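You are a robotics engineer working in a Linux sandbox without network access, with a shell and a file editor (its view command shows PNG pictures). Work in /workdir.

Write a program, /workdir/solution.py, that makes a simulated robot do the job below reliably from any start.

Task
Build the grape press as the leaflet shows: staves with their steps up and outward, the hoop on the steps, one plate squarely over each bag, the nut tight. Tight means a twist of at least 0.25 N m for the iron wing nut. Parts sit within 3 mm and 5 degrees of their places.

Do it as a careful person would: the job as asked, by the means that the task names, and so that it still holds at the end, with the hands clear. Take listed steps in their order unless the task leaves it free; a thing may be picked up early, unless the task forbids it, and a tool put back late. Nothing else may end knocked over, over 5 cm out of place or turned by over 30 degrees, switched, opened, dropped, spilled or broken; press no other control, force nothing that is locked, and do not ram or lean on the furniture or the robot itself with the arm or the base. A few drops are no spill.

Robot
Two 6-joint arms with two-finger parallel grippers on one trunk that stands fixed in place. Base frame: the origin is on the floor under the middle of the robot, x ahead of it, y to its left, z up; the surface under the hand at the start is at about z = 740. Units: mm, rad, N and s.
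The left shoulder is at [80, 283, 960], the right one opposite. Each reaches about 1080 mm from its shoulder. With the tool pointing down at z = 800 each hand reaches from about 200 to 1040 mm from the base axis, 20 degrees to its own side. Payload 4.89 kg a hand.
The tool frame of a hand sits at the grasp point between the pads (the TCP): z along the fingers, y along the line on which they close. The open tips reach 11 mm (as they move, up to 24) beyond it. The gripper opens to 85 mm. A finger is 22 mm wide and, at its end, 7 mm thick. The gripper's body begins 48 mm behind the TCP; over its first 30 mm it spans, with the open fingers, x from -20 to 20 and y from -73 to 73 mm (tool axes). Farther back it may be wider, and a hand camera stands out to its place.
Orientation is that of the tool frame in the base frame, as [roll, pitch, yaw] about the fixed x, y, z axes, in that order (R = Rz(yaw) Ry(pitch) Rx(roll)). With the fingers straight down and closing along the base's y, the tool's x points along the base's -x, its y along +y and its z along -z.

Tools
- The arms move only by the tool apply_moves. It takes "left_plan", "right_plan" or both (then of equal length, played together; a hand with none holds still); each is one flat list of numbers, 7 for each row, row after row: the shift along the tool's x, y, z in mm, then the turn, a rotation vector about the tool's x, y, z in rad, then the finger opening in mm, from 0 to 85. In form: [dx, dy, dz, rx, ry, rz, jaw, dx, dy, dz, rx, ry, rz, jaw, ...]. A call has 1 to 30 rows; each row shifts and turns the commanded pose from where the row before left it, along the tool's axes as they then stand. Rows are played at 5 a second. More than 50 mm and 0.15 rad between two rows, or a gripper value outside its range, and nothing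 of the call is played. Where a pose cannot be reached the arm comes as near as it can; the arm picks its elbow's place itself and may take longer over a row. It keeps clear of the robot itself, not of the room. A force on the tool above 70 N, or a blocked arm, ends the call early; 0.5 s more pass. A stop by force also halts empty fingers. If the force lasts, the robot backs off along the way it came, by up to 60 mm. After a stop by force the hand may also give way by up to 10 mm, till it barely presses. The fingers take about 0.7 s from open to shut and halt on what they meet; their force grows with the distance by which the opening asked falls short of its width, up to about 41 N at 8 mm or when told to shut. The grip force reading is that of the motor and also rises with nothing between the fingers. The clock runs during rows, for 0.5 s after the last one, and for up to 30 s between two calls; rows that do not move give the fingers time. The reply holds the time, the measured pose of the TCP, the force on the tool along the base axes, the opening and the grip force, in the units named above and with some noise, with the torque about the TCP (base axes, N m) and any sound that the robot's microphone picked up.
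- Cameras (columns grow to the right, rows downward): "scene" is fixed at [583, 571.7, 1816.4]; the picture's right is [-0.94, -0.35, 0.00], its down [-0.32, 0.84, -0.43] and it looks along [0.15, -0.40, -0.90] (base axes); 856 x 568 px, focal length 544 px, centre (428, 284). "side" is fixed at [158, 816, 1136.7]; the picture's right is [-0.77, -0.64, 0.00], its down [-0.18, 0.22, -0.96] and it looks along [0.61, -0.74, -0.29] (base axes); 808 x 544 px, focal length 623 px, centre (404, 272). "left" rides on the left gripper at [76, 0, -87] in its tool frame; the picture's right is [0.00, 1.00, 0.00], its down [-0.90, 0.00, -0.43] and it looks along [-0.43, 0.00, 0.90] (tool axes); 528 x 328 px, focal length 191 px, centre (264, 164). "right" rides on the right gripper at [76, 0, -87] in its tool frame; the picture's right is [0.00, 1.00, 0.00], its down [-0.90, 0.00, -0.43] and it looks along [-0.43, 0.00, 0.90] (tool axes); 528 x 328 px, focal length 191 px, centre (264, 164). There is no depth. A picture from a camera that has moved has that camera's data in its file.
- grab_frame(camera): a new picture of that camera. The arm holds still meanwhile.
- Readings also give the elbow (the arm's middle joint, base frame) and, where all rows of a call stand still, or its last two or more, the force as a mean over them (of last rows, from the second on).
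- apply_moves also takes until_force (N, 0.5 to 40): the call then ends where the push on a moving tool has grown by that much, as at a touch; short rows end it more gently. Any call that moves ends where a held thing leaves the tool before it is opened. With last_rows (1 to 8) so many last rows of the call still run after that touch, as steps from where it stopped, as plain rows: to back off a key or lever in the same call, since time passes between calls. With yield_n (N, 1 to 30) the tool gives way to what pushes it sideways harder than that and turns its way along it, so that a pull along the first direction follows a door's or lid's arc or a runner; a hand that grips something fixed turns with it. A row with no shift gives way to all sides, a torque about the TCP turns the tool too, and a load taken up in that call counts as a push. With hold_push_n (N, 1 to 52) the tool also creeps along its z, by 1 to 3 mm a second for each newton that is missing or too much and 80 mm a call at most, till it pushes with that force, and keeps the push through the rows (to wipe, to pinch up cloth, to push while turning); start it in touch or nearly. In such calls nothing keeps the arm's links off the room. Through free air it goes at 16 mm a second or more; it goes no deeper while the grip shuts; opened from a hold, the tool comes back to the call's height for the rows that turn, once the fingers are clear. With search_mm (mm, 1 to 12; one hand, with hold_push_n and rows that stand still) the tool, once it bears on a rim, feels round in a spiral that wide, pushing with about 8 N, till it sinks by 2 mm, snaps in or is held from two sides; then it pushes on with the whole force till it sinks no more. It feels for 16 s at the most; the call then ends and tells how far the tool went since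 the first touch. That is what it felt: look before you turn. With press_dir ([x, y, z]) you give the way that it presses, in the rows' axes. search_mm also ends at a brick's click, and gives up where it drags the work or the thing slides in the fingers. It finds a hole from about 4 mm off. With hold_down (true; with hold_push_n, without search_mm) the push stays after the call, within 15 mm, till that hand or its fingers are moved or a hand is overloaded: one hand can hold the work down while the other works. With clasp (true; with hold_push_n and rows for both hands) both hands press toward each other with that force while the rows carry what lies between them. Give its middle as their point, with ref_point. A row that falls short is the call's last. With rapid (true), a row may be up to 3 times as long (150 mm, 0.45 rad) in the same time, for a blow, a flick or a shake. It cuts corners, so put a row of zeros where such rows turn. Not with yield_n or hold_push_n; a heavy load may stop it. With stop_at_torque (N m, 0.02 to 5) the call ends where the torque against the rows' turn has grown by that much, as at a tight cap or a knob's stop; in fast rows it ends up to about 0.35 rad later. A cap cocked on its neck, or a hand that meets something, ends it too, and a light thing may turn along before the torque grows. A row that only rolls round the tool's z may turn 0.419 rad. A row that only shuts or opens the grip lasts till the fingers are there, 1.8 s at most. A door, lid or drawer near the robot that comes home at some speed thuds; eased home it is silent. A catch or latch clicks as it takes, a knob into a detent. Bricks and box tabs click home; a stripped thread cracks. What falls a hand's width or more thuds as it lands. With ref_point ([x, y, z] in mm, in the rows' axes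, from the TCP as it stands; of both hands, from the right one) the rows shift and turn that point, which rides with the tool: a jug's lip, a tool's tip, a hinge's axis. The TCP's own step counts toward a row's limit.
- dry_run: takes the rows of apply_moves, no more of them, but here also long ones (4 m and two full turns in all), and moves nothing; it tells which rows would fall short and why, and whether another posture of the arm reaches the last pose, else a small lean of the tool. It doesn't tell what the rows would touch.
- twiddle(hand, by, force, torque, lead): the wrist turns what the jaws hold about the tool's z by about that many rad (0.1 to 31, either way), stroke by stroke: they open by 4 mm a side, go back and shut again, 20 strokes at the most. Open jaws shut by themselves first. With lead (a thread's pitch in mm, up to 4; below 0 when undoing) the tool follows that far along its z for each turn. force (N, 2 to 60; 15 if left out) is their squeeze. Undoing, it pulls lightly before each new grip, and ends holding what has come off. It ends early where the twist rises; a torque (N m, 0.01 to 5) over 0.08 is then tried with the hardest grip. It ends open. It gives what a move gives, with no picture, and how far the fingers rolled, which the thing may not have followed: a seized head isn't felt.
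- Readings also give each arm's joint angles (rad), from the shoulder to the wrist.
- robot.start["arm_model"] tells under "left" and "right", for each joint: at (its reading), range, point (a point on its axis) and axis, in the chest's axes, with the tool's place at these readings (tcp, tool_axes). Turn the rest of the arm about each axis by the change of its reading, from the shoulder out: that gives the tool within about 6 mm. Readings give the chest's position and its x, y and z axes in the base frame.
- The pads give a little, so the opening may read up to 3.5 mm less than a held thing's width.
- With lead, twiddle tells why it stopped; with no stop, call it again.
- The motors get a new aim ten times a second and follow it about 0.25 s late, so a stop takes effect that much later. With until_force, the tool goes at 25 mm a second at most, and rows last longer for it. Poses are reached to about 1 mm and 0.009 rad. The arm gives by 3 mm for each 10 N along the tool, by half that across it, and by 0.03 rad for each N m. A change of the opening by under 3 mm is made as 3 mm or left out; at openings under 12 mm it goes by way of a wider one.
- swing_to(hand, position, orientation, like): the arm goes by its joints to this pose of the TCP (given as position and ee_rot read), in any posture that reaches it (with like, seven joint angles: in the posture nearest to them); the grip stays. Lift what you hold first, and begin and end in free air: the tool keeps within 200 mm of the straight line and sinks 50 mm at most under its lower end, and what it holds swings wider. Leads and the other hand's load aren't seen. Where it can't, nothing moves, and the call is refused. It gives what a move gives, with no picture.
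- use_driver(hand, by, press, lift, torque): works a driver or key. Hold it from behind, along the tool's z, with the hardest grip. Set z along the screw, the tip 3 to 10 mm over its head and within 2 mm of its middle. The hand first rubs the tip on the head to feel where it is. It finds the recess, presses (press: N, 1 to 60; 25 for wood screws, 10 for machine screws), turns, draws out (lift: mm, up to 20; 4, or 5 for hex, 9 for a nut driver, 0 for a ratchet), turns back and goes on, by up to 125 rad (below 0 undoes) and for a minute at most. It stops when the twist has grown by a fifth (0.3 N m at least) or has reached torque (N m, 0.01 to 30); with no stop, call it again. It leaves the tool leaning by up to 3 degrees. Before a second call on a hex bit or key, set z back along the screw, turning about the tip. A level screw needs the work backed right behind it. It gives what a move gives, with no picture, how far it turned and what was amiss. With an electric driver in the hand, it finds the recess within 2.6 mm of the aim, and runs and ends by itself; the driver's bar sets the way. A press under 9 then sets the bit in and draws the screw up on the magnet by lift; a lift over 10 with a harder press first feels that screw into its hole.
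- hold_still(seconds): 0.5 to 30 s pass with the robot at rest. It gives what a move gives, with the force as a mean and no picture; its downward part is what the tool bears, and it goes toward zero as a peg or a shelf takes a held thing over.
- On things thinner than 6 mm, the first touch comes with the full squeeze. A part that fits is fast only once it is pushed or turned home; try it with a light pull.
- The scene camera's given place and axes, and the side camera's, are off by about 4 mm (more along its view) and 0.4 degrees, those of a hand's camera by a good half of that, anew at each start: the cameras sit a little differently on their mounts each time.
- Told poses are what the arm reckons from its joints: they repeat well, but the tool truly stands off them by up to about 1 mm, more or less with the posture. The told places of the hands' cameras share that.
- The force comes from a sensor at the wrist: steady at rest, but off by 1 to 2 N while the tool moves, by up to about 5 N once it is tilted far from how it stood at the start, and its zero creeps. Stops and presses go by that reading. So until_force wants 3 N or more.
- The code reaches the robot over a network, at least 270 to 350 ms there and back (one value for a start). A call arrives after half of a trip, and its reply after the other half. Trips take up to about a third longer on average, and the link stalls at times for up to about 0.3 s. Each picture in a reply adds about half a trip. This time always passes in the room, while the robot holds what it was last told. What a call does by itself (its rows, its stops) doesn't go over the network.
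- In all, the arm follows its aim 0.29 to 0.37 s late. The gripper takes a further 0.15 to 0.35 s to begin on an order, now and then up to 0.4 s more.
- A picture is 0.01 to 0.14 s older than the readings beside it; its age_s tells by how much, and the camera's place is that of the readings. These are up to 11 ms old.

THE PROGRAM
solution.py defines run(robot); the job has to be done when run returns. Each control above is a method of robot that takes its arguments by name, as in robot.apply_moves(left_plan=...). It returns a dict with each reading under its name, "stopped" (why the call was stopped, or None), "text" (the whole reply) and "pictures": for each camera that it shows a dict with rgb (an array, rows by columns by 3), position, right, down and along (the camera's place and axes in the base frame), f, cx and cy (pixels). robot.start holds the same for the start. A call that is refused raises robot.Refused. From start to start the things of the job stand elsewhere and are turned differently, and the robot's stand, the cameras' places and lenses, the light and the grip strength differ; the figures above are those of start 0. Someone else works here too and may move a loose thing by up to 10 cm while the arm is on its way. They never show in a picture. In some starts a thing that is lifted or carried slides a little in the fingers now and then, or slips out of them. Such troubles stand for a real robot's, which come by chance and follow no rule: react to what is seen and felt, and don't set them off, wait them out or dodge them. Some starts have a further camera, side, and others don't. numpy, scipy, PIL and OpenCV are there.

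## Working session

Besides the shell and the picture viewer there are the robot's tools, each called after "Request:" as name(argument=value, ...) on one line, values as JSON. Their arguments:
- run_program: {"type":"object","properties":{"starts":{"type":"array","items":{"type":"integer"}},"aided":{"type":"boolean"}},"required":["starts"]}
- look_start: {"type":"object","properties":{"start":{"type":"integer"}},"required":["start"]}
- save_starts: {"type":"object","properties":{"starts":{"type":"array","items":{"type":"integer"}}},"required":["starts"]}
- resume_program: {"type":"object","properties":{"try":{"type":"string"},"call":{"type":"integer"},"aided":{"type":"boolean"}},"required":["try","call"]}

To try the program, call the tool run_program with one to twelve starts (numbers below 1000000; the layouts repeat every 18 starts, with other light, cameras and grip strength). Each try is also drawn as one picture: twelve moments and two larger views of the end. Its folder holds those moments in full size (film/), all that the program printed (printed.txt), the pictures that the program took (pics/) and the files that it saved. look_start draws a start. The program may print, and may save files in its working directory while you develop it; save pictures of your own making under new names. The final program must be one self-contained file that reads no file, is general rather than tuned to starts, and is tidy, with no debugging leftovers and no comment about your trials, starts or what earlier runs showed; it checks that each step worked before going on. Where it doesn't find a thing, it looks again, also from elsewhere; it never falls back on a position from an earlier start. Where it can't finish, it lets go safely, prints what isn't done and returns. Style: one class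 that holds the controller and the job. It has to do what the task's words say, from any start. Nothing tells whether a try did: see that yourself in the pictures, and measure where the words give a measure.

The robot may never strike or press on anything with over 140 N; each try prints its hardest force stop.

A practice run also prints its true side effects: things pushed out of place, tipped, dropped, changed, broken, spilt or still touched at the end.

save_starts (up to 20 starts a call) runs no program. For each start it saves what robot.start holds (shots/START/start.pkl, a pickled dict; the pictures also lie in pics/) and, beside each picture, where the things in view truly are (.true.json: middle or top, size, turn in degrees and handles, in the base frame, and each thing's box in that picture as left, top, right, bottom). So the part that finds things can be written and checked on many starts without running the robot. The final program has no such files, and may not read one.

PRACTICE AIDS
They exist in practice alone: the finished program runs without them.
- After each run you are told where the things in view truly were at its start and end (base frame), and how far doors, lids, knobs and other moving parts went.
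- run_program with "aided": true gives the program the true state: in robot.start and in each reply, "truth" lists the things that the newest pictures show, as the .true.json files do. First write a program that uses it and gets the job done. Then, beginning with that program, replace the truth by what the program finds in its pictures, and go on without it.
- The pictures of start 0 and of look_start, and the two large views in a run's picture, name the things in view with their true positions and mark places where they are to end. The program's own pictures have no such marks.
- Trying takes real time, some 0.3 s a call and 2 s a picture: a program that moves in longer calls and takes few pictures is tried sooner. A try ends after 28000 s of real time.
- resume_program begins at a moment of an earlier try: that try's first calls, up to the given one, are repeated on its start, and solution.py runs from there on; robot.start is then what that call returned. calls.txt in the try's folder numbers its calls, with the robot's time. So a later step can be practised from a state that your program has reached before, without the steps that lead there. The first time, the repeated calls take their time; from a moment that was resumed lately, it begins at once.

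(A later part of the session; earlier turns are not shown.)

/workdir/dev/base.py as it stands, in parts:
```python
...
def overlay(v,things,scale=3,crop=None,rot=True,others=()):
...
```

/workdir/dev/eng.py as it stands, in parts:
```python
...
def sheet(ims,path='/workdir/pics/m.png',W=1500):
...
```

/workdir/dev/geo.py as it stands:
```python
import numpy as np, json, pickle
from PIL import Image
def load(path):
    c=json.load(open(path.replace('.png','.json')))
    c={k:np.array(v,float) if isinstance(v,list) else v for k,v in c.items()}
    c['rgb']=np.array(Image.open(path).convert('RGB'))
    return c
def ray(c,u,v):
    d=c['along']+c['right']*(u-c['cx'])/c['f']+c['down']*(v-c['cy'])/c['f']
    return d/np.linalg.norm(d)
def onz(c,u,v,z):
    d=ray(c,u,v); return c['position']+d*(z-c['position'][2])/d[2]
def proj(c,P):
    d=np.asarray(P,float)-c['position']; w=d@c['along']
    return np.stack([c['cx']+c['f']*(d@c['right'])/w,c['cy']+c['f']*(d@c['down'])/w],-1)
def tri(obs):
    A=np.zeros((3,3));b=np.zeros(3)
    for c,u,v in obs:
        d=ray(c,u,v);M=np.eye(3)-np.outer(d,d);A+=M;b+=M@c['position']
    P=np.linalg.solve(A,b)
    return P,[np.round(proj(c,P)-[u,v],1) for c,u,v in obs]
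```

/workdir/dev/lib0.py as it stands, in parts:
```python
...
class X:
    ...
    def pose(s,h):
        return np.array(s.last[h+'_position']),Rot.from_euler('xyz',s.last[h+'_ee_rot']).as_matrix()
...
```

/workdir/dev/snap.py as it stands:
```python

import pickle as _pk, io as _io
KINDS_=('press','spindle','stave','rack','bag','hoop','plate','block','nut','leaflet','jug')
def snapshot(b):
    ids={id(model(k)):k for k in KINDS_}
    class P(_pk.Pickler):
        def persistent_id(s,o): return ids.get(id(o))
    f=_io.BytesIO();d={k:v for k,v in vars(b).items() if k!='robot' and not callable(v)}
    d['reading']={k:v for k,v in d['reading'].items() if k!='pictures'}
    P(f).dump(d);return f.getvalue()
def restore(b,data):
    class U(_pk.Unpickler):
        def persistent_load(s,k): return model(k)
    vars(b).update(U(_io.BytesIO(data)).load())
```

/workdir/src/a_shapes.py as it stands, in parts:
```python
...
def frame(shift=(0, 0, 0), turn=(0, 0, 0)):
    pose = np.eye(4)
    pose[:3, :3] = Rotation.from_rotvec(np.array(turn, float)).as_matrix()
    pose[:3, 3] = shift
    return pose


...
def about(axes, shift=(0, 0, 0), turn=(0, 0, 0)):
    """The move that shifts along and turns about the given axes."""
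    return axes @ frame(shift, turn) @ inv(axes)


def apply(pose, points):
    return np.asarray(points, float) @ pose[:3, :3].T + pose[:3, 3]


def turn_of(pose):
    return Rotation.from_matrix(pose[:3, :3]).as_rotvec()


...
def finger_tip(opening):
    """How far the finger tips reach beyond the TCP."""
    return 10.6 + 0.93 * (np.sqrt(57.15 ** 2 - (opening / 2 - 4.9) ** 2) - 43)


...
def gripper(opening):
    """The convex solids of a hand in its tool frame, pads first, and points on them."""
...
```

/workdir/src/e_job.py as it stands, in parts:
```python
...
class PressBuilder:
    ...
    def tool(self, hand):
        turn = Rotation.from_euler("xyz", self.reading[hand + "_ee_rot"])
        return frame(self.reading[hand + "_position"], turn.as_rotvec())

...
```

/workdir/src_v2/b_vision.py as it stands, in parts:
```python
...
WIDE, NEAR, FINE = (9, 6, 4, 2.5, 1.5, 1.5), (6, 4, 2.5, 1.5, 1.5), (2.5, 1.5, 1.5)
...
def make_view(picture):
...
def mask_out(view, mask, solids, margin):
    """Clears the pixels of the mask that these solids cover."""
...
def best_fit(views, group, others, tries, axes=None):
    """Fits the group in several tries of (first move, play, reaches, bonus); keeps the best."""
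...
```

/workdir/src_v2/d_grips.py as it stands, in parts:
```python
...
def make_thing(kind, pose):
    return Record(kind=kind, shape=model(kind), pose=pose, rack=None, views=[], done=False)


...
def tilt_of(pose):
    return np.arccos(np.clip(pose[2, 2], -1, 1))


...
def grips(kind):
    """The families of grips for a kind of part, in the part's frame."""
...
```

```bash
cd /workdir && cat > dev/pics.py <<'E'
import sys,glob,cv2,os,numpy as np
sys.path.insert(0,'/workdir/dev')
from eng import sheet
run=sys.argv[1];a,b=int(sys.argv[2]),int(sys.argv[3]);sc=float(sys.argv[4]) if len(sys.argv)>4 else 0.93
fs=[f for f in sorted(glob.glob(f'/workdir/runs/{run}/pics/*.png'),key=lambda f:int(os.path.basename(f).split('_')[0])) if a<=int(os.path.basename(f).split('_')[0])<=b]
ims=[]
for f in fs:
    im=cv2.resize(cv2.imread(f)[...,::-1],None,fx=sc,fy=sc,interpolation=cv2.INTER_CUBIC).copy();cv2.putText(im,os.path.basename(f)[:-4],(3,14),0,0.5,(255,255,0),1);ims.append(im)
sheet(ims);print(len(fs))
E
python dev/pics.py 018_start20 317 334 1.4; ls runs/018_start35/pics/*.png | tail -50 | xargs -n1 basename | tr '\n' ' '
```

```text
4
289_right.png 295_right.png 297_right.png 307_right.png 313_right.png 317_left.png 324_left.png 330_left.png 333_left.png 342_left.png 348_left.png 351_left.png 359_left.png 365_left.png 367_left.png 369_left.png 371_left.png 373_left.png 377_right.png 384_right.png 390_right.png 392_right.png 400_right.png 406_right.png 410_right.png 418_right.png 424_right.png 426_right.png 433_right.png 443_right.png 445_right.png 447_right.png 449_right.png 451_right.png 460_right.png 466_right.png 469_left.png 479_left.png 488_left.png 496_left.png 505_left.png 513_left.png 521_left.png 530_left.png 538_left.png 546_left.png 555_left.png 563_left.png 572_left.png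 595_left.png 
```

View /workdir/pics/m.png

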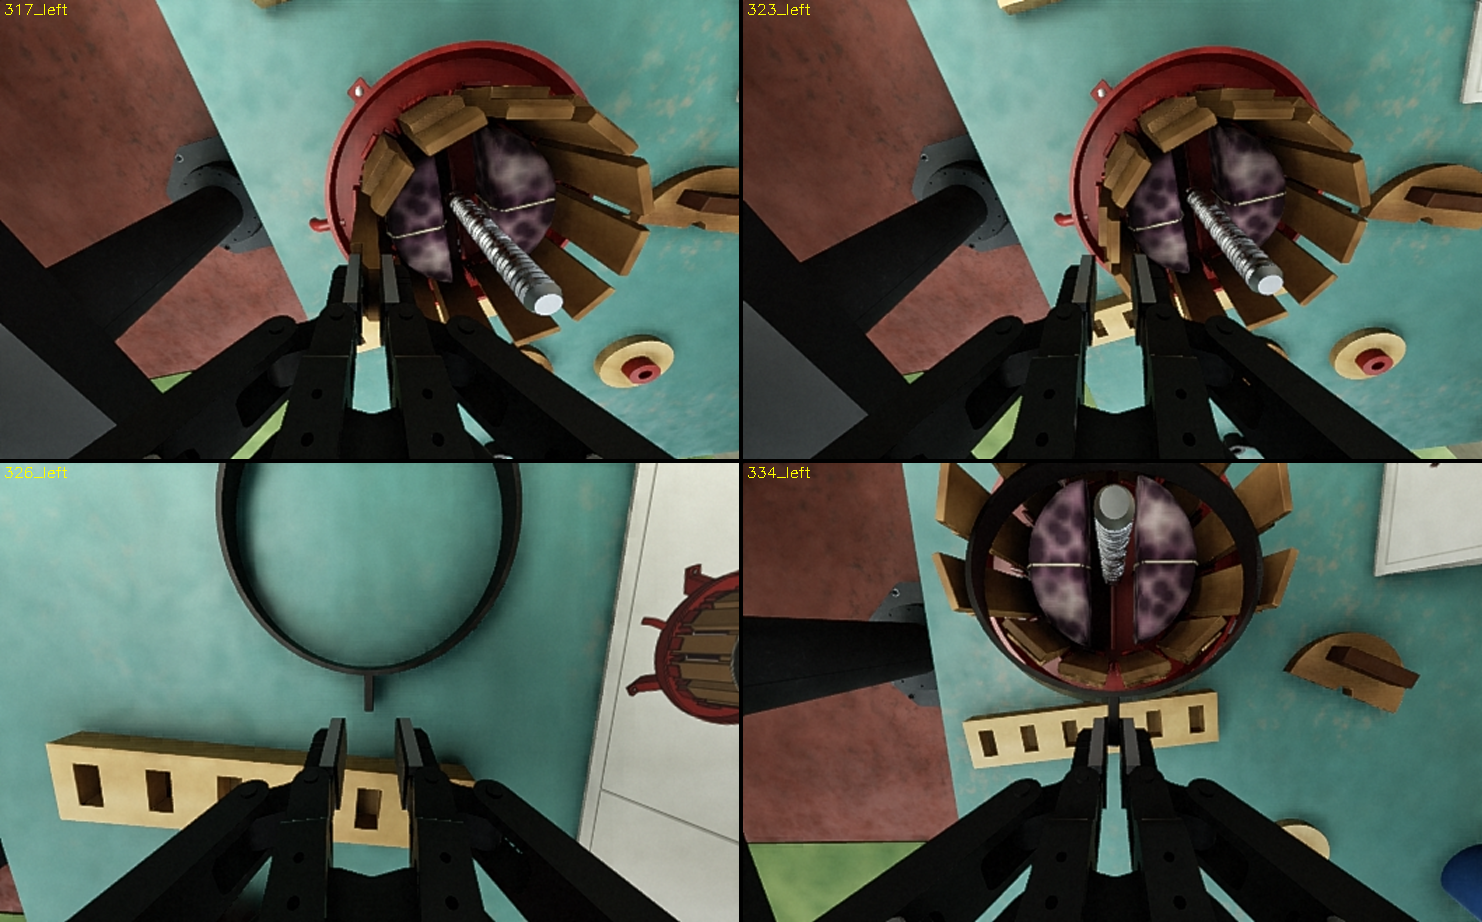

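```bash
cd /workdir && python dev/pics.py 018_start35 342 400 0.93; grep -c . runs/018_start35/calls.txt
```

```text
14
541
```

View /workdir/pics/m.png

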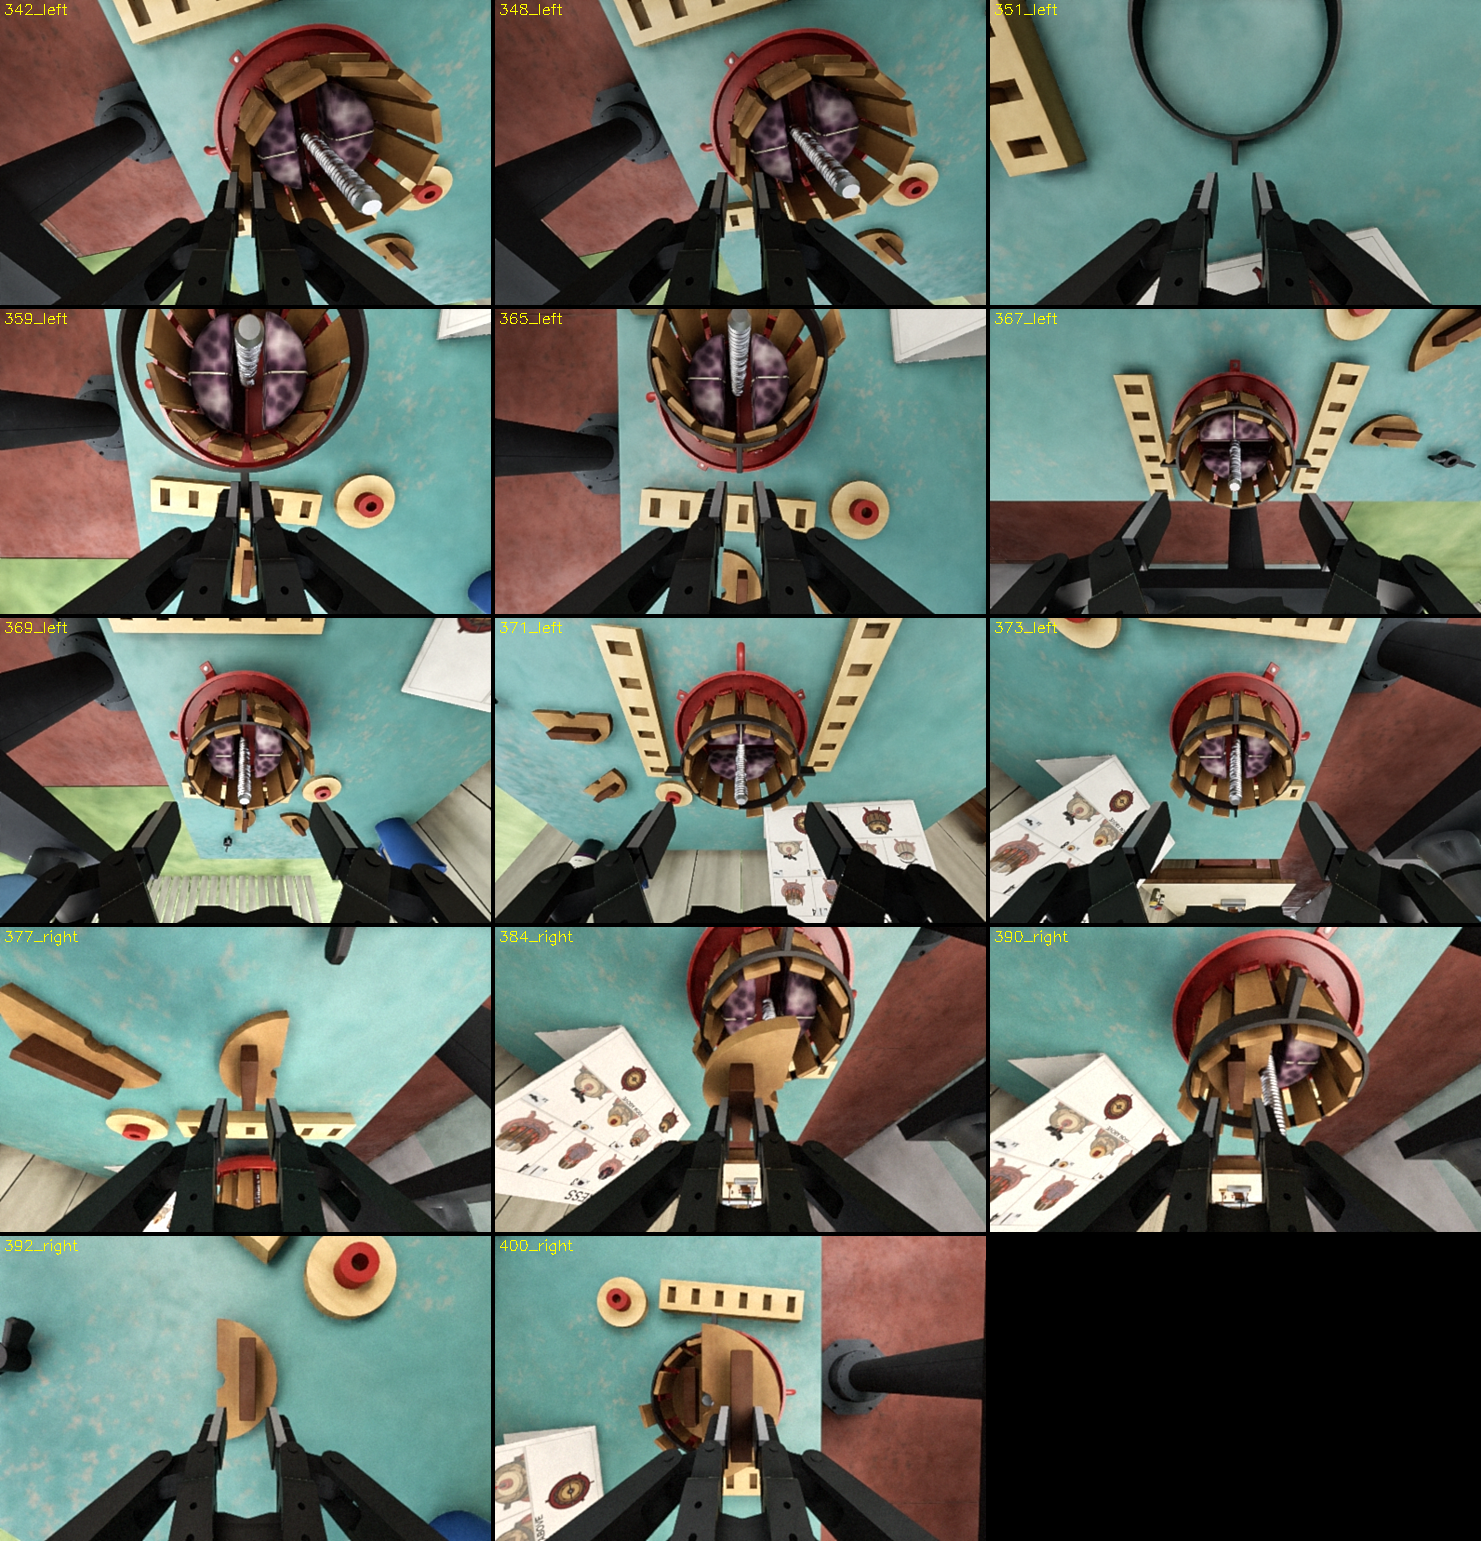

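```bash
cd /workdir && ls runs/018_start35/pics/*.png | xargs -n1 basename | sort -n | head -75 | tr '\n' ' ' | sed 's/.png//g'; python dev/pics.py 018_start35 342 365 1.4
```

```text
000_left 000_right 000_scene 000_side 004_left 006_left 009_left 012_left 014_left 018_left 022_right 025_right 027_right 030_right 032_right 036_right 039_scene 042_right 053_right 060_right 064_left 076_left 083_left 087_left 089_left 092_left 094_left 098_right 107_right 110_right 112_right 114_right 118_right 126_right 128_right 130_right 133_right 136_right 145_right 152_right 156_left 165_left 171_left 175_right 182_right 189_right 192_left 200_left 207_left 210_right 218_right 224_right 228_left 235_left 242_left 245_right 254_right 260_right 263_left 272_left 278_left 282_right 289_right 295_right 297_right 307_right 313_right 317_left 324_left 330_left 333_left 342_left 348_left 351_left 359_left 5
```

View /workdir/pics/m.png

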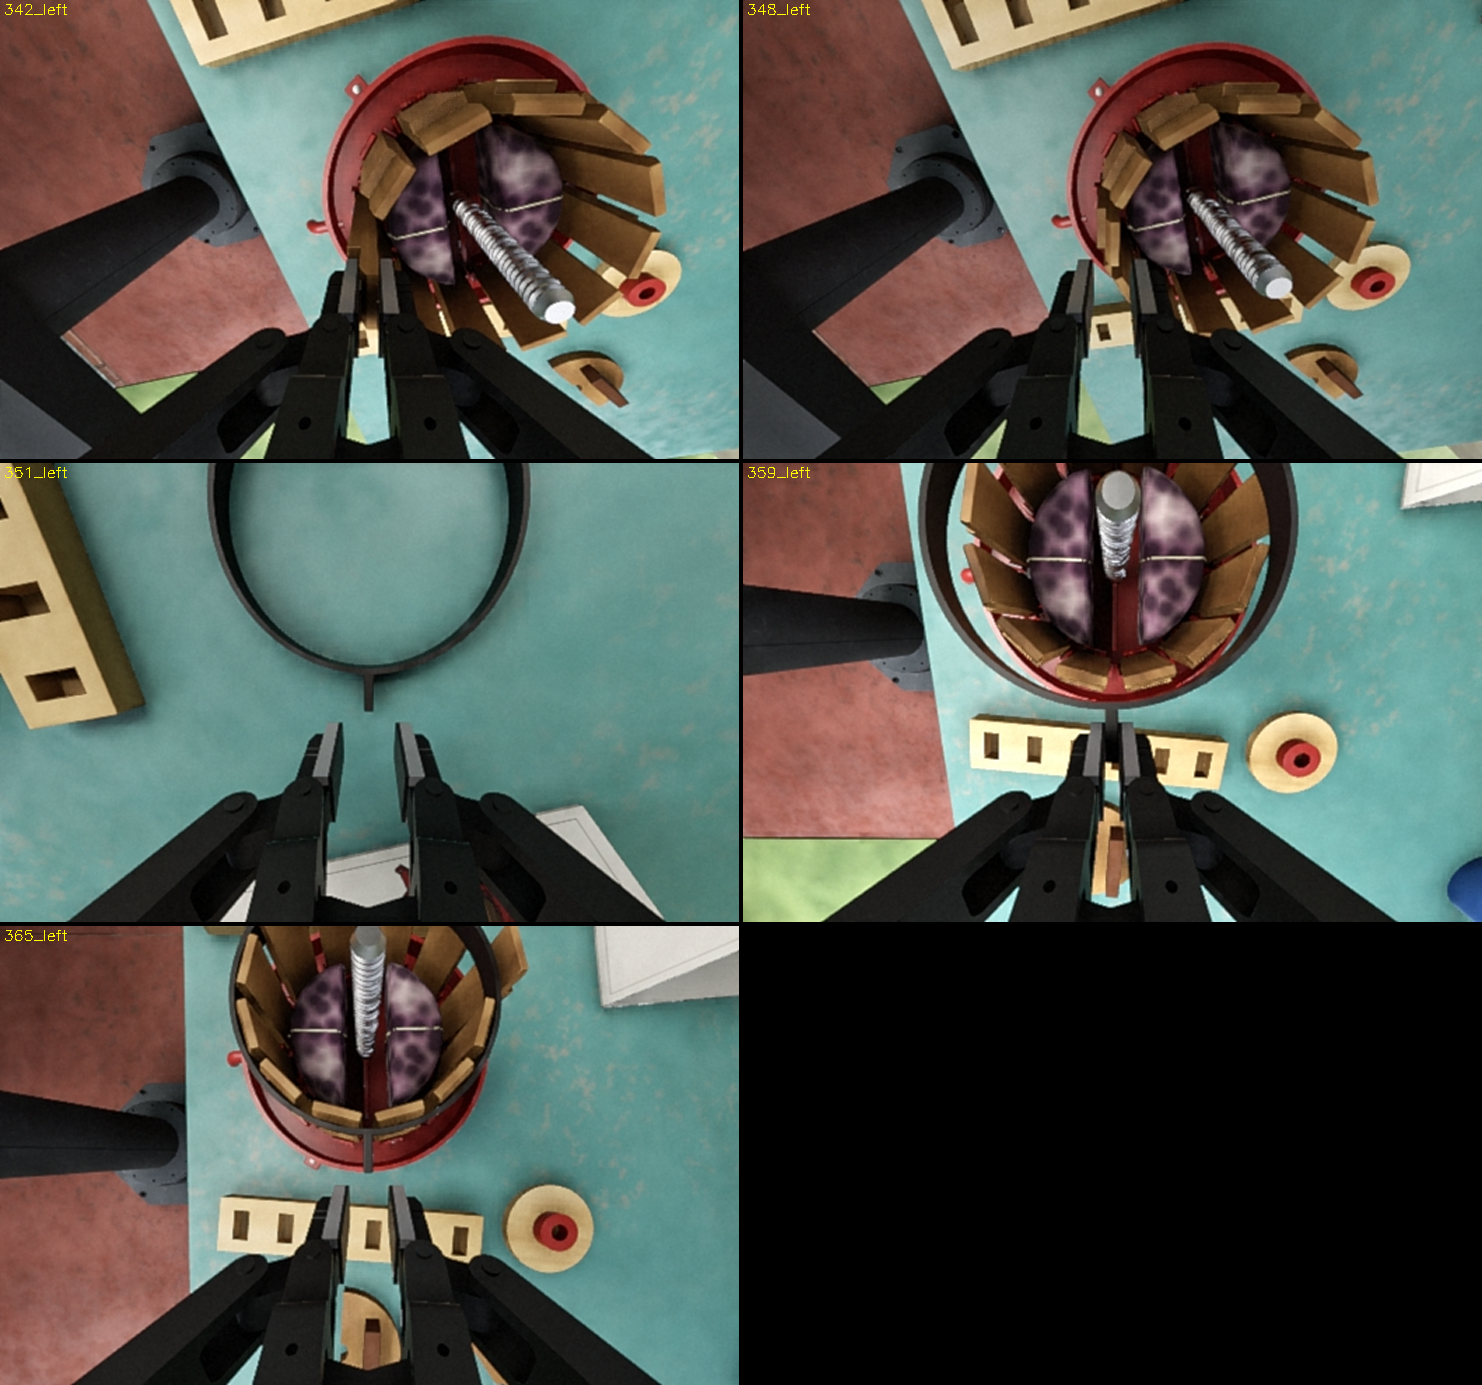

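```bash
cd /workdir && cat >> dev/base.py <<'E'
def pic_of(run,name):
    f=f'/workdir/runs/{run}/pics/{name}';p=json.load(open(f+'.json'));p['rgb']=cv2.imread(f+'.png')[...,::-1].copy();return p
def bare_view(run,name,width):
    "view of a hand camera from the picture files alone"
    hand=name.split('_')[1];v=make_view(pic_of(run,name));v.camera=hand
    mount=frame((76,0,-87));mount[:3,:3]=np.column_stack([(0,1,0),(-np.cos(0.4445),0,-np.sin(0.4445)),(-np.sin(0.4445),0,np.cos(0.4445))])
    v.tool=v.told@inv(mount);mask_out(v,v.free,[apply(v.tool,s) for s in gripper(width).solids[:12]],4);return v
E
cat > /tmp/b.py <<'E'
exec(open('/workdir/dev/base.py').read())
ims=[]
for run,name in (('018_start20','334_left'),('018_start35','359_left'),('018_start18',None),('018_start19',None)):
    if name is None: continue
    v=bare_view(run,name,5);print(run,v.tool[:3,3],v.tool[:3,2],v.tool[:3,0])
    fam=grips('hoop')[0]
    # the grip that leaves the hoop level and away from the camera side
    g=min(fam.poses,key=lambda g:tilt_of(v.tool@inv(g))+norm((v.tool@inv(g))[:2,3]-(np.array([650,100]) if '20' in run else np.array([700,50])))/500)
    t=make_thing('hoop',v.tool@inv(g));print(' nominal',t.pose[:3,3],'grip',g[:3,3],g[:3,2],g[:3,0])
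    pads=v.tool@frame((0,0,finger_tip(5)-8));nom=t.pose
    tries=[(about(pads,(0,0,dz),(0,a,0)),(3,0.3,3,0.02,0.05,0.03),NEAR,0) for a in np.arange(-0.5,0.51,0.05) for dz in (0,5)]
    fit=best_fit([v],[t],[],tries,pads)
    for f in sorted(fit.fits,key=lambda f:-f.merit)[:5]:
        d=inv(pads)@f.poses[0]@inv(nom)@pads;print('  ',round(f.share,2),round(f.merit,2),d[:3,3],np.degrees(turn_of(d)),f.poses[0][:3,3])
    ims.append(overlay(v,[t],2.6,(120,0,410,230),rot=False))
sheet(ims,W=1600)
E
python /tmp/b.py
```

```text
018_start20 [648.83  -1.75 935.11] [ 0.01  0.21 -0.98] [0.01 0.98 0.21]
 nominal [649.8   98.87 908.33] grip [  0.   100.43  27.48] [-0.   -0.21 -0.98] [-0.   -0.98  0.21]
   0.71 0.71 [3.84 0.1  8.17] [ -0.09 -26.46   0.49] [650.8   89.09 859.06]
   0.71 0.71 [3.87 0.1  8.14] [ -0.09 -26.47   0.49] [650.8   89.09 859.07]
   0.53 0.56 [3.94 0.1  8.03] [  0.   -26.59   0.57] [650.82  89.03 859.02]
   0.47 0.48 [0.86 0.04 7.32] [ -0.7  -25.42  -0.63] [649.65  86.96 860.72]
   0.37 0.4 [ 0.97  0.05 10.43] [ 0.04 -4.96  0.61] [650.89 100.69 889.99]
018_start35 [698.19 -50.93 933.18] [-0.    0.21 -0.98] [-0.    0.98  0.21]
 nominal [697.91  49.56 905.91] grip [  0.   100.43  27.48] [-0.   -0.21 -0.98] [-0.   -0.98  0.21]
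   0.76 0.82 [ 4.18 -0.02 -3.61] [  0.93 -13.14  -0.48] [696.49  47.62 888.55]
   0.77 0.81 [ 3.94 -0.1  -3.24] [  0.95 -12.88  -0.4 ] [696.5   47.63 888.55]
   0.77 0.81 [ 3.99 -0.1  -3.31] [  0.95 -12.93  -0.4 ] [696.5   47.62 888.55]
   0.77 0.81 [ 3.97 -0.1  -3.29] [  0.95 -12.92  -0.41] [696.5   47.62 888.55]
   0.77 0.81 [ 3.92 -0.1  -3.2 ] [  0.95 -12.85  -0.4 ] [696.5   47.62 888.55]
```

View /workdir/pics/m.png

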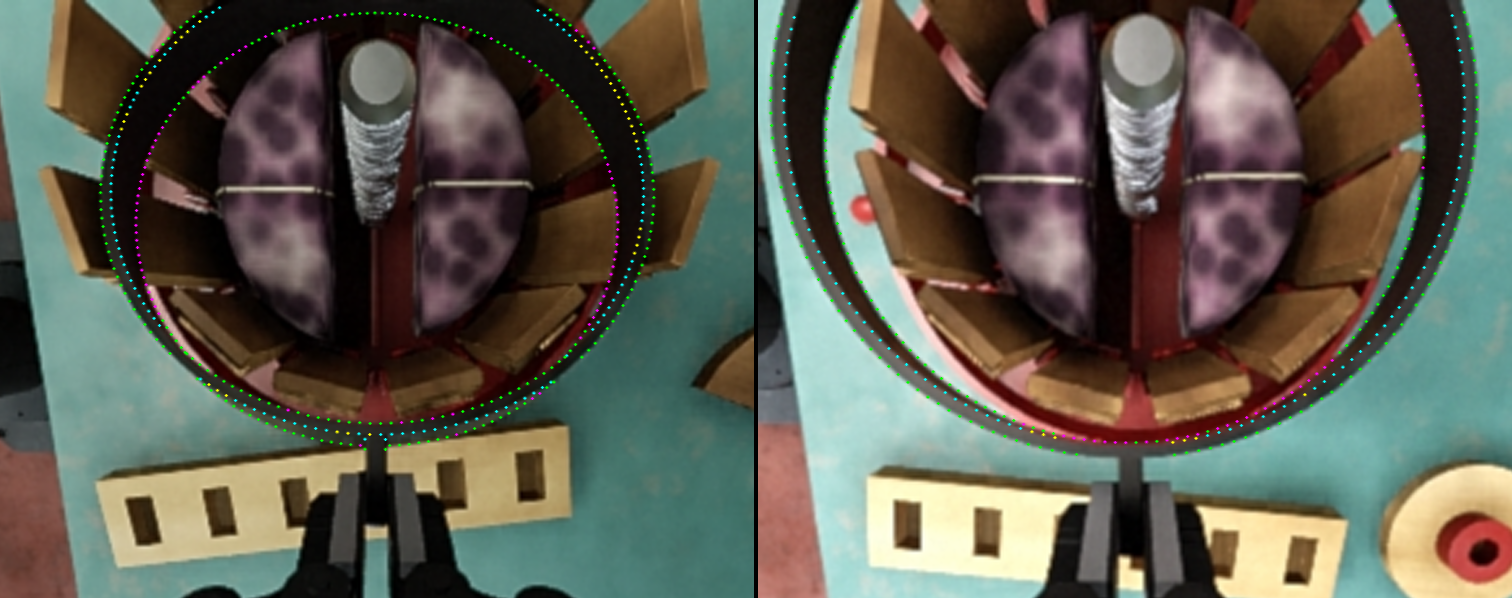

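```bash
cd /workdir && for d in runs/01[1-7]*; do grep -A40 '^MOVE hoop' $d/printed.txt | grep -E '^MOVE hoop|^inspect hoop|^seat height' | head -3 | cut -c1-200 | sed "s|^|$(basename $d) |"; done; grep -A14 '^MOVE hoop' runs/016_start3/printed.txt | cut -c1-170; python - <<'E'
import pickle,glob
for r in ['016_start3','016_start4','016_start7','016_start8']:
    L=pickle.load(open(f'/workdir/runs/{r}/log.pkl','rb'))
    print(r,[ (d['left_wrist_torque'],d['left_force'],d['left_grasp_force']) if d['left_gripper_width']<6 else (d['right_wrist_torque'],d['right_force'],d['right_grasp_force']) for n,k,d in L if n=='grab_frame' and 2<min(d['left_gripper_width'],d['right_gripper_width'])<5.3][-1:])
E
```

```text
011_start16 MOVE hoop left [704.02 443.9  740.  ] [650.09  -0.17 863.  ] w 5 grip [   0.   -100.43   27.48] [-0.    0.21 -0.98] cam [-0.    0.98  0.21] cost 1.65 True
011_start16 inspect hoop 0.59 194 [ 0.31  0.   -0.11] [-0.    0.2   0.06]
011_start16 seat height -0.04 miss [-0.14 -0.16  0.  ] end [ 0.3  -0.01  0.3 ]
011_start2 MOVE hoop left [730.11 470.51 740.  ] [649.89  99.91 863.  ] w 5 grip [   0.   -100.43   27.48] [-0.    0.21 -0.98] cam [-0.    0.98  0.21] cost 1.66 True
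011_start2 inspect hoop 0.66 195 [ 0.07 -0.01 -0.23] [ 0.01  0.03 -0.16]
011_start2 seat height -0.16 miss [-0.19 -0.14  0.  ] end [ 0.02 -0.65  0.69]
016_start3 MOVE hoop left [693.05 445.11 740.  ] [650.02  99.91 863.  ] w 5 grip [   0.   -100.43   27.48] [-0.    0.21 -0.98] cam [-0.    0.98  0.21] cost 1.63 True
016_start3 inspect hoop 0.75 196 [ 0.   -0.   -0.17] [ 0.01 -0.09 -0.1 ]
016_start3 seat height 0.07 end [ 0.23 -1.19  0.1 ]
016_start4 MOVE hoop left [757.42 357.62 740.  ] [700.    -0.02 863.  ] w 5 grip [   0.   -100.43   27.48] [-0.    0.21 -0.98] cam [-0.    0.98  0.21] cost 1.64 True
016_start4 inspect hoop 0.74 195 [-0.04 -0.01 -0.14] [ 0.01 -0.04 -0.2 ]
016_start4 seat height 0.23 end [0.05 0.26 0.67]
016_start7 MOVE hoop left [780.91 427.1  740.  ] [699.97  49.79 863.  ] w 5 grip [   0.   -100.43   27.48] [-0.    0.21 -0.98] cam [-0.    0.98  0.21] cost 1.64 True
016_start7 inspect hoop 0.71 194 [ 0.05  0.   -0.12] [-0.    0.    0.04]
016_start7 seat height 0.03 end [ 0.36 -0.27  0.24]
016_start8 MOVE hoop left [795.79 398.08 740.  ] [699.64   0.03 863.  ] w 5 grip [   0.   -100.43   27.48] [-0.    0.21 -0.98] cam [-0.    0.98  0.21] cost 1.69 True
016_start8 inspect hoop 0.78 191 [-0.01 -0.01 -0.19] [ 0.01 -0.02 -0.11]
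016_start8 seat height 0.19 end [-0.28  0.56  0.86]
MOVE hoop left [693.05 445.11 740.  ] [650.02  99.91 863.  ] w 5 grip [   0.   -100.43   27.48] [-0.    0.21 -0.98] cam [-0.    0.98  0.21] cost 1.63 True
#303 t699 l n4 [611.5 150.1 954. ] F [-0.7, -0.2, 0.1] w 23.8 0.1   
#304 t702 l n13 [743.9 347.4 815.6] F [-1.1, 0.4, 1.9] w 23.8 0.0   
#305 grab_frame left
confirm hoop 0.94 242 [0.34 0.  ]
#306 t704 l n2 [742.4 348.  808.2] F [-0.7, -0.2, 0.6] w 23.8 0.0   
#307 t707 l n4 [738.  355.3 767.4] F [-1.0, 0.4, 0.8] w 23.8 0.0 {'until_force': 8}  
#308 t709 l n1 [738.4 356.1 767.5] F [-1.2, -0.2, 1.4] w 6.1 39.1   left_mean force: [-1.06, 0.15, 0.99] | right_mean force: [0.85, 0.48, -0.01]
#309 t711 l n5 [738.8 355.7 792.6] F [-1.0, -0.1, -1.8] w 6.1 39.3   
#310 t714 l n5 [745.1 342.2 860.1] F [-0.7, 0.1, -2.5] w 6.1 39.4   
#311 t718 l n15 [ 650.9   -0.5 1022.1] F [-0.2, 0.2, -1.7] w 6.1 39.4   
#312 t720 l n8 [650.8  -0.5 921.9] F [-0.6, -0.2, -1.3] w 6.1 39.2   
#313 grab_frame left
inspect hoop 0.75 196 [ 0.   -0.   -0.17] [ 0.01 -0.09 -0.1 ]
#314 t722 l n2 [649.5  -0.7 920.4] F [-0.5, -0.3, -1.6] w 6.1 39.6   Traceback (most recent call last):
  File "<stdin>", line 4, in <module>
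KeyError: 'left_gripper_width'
```

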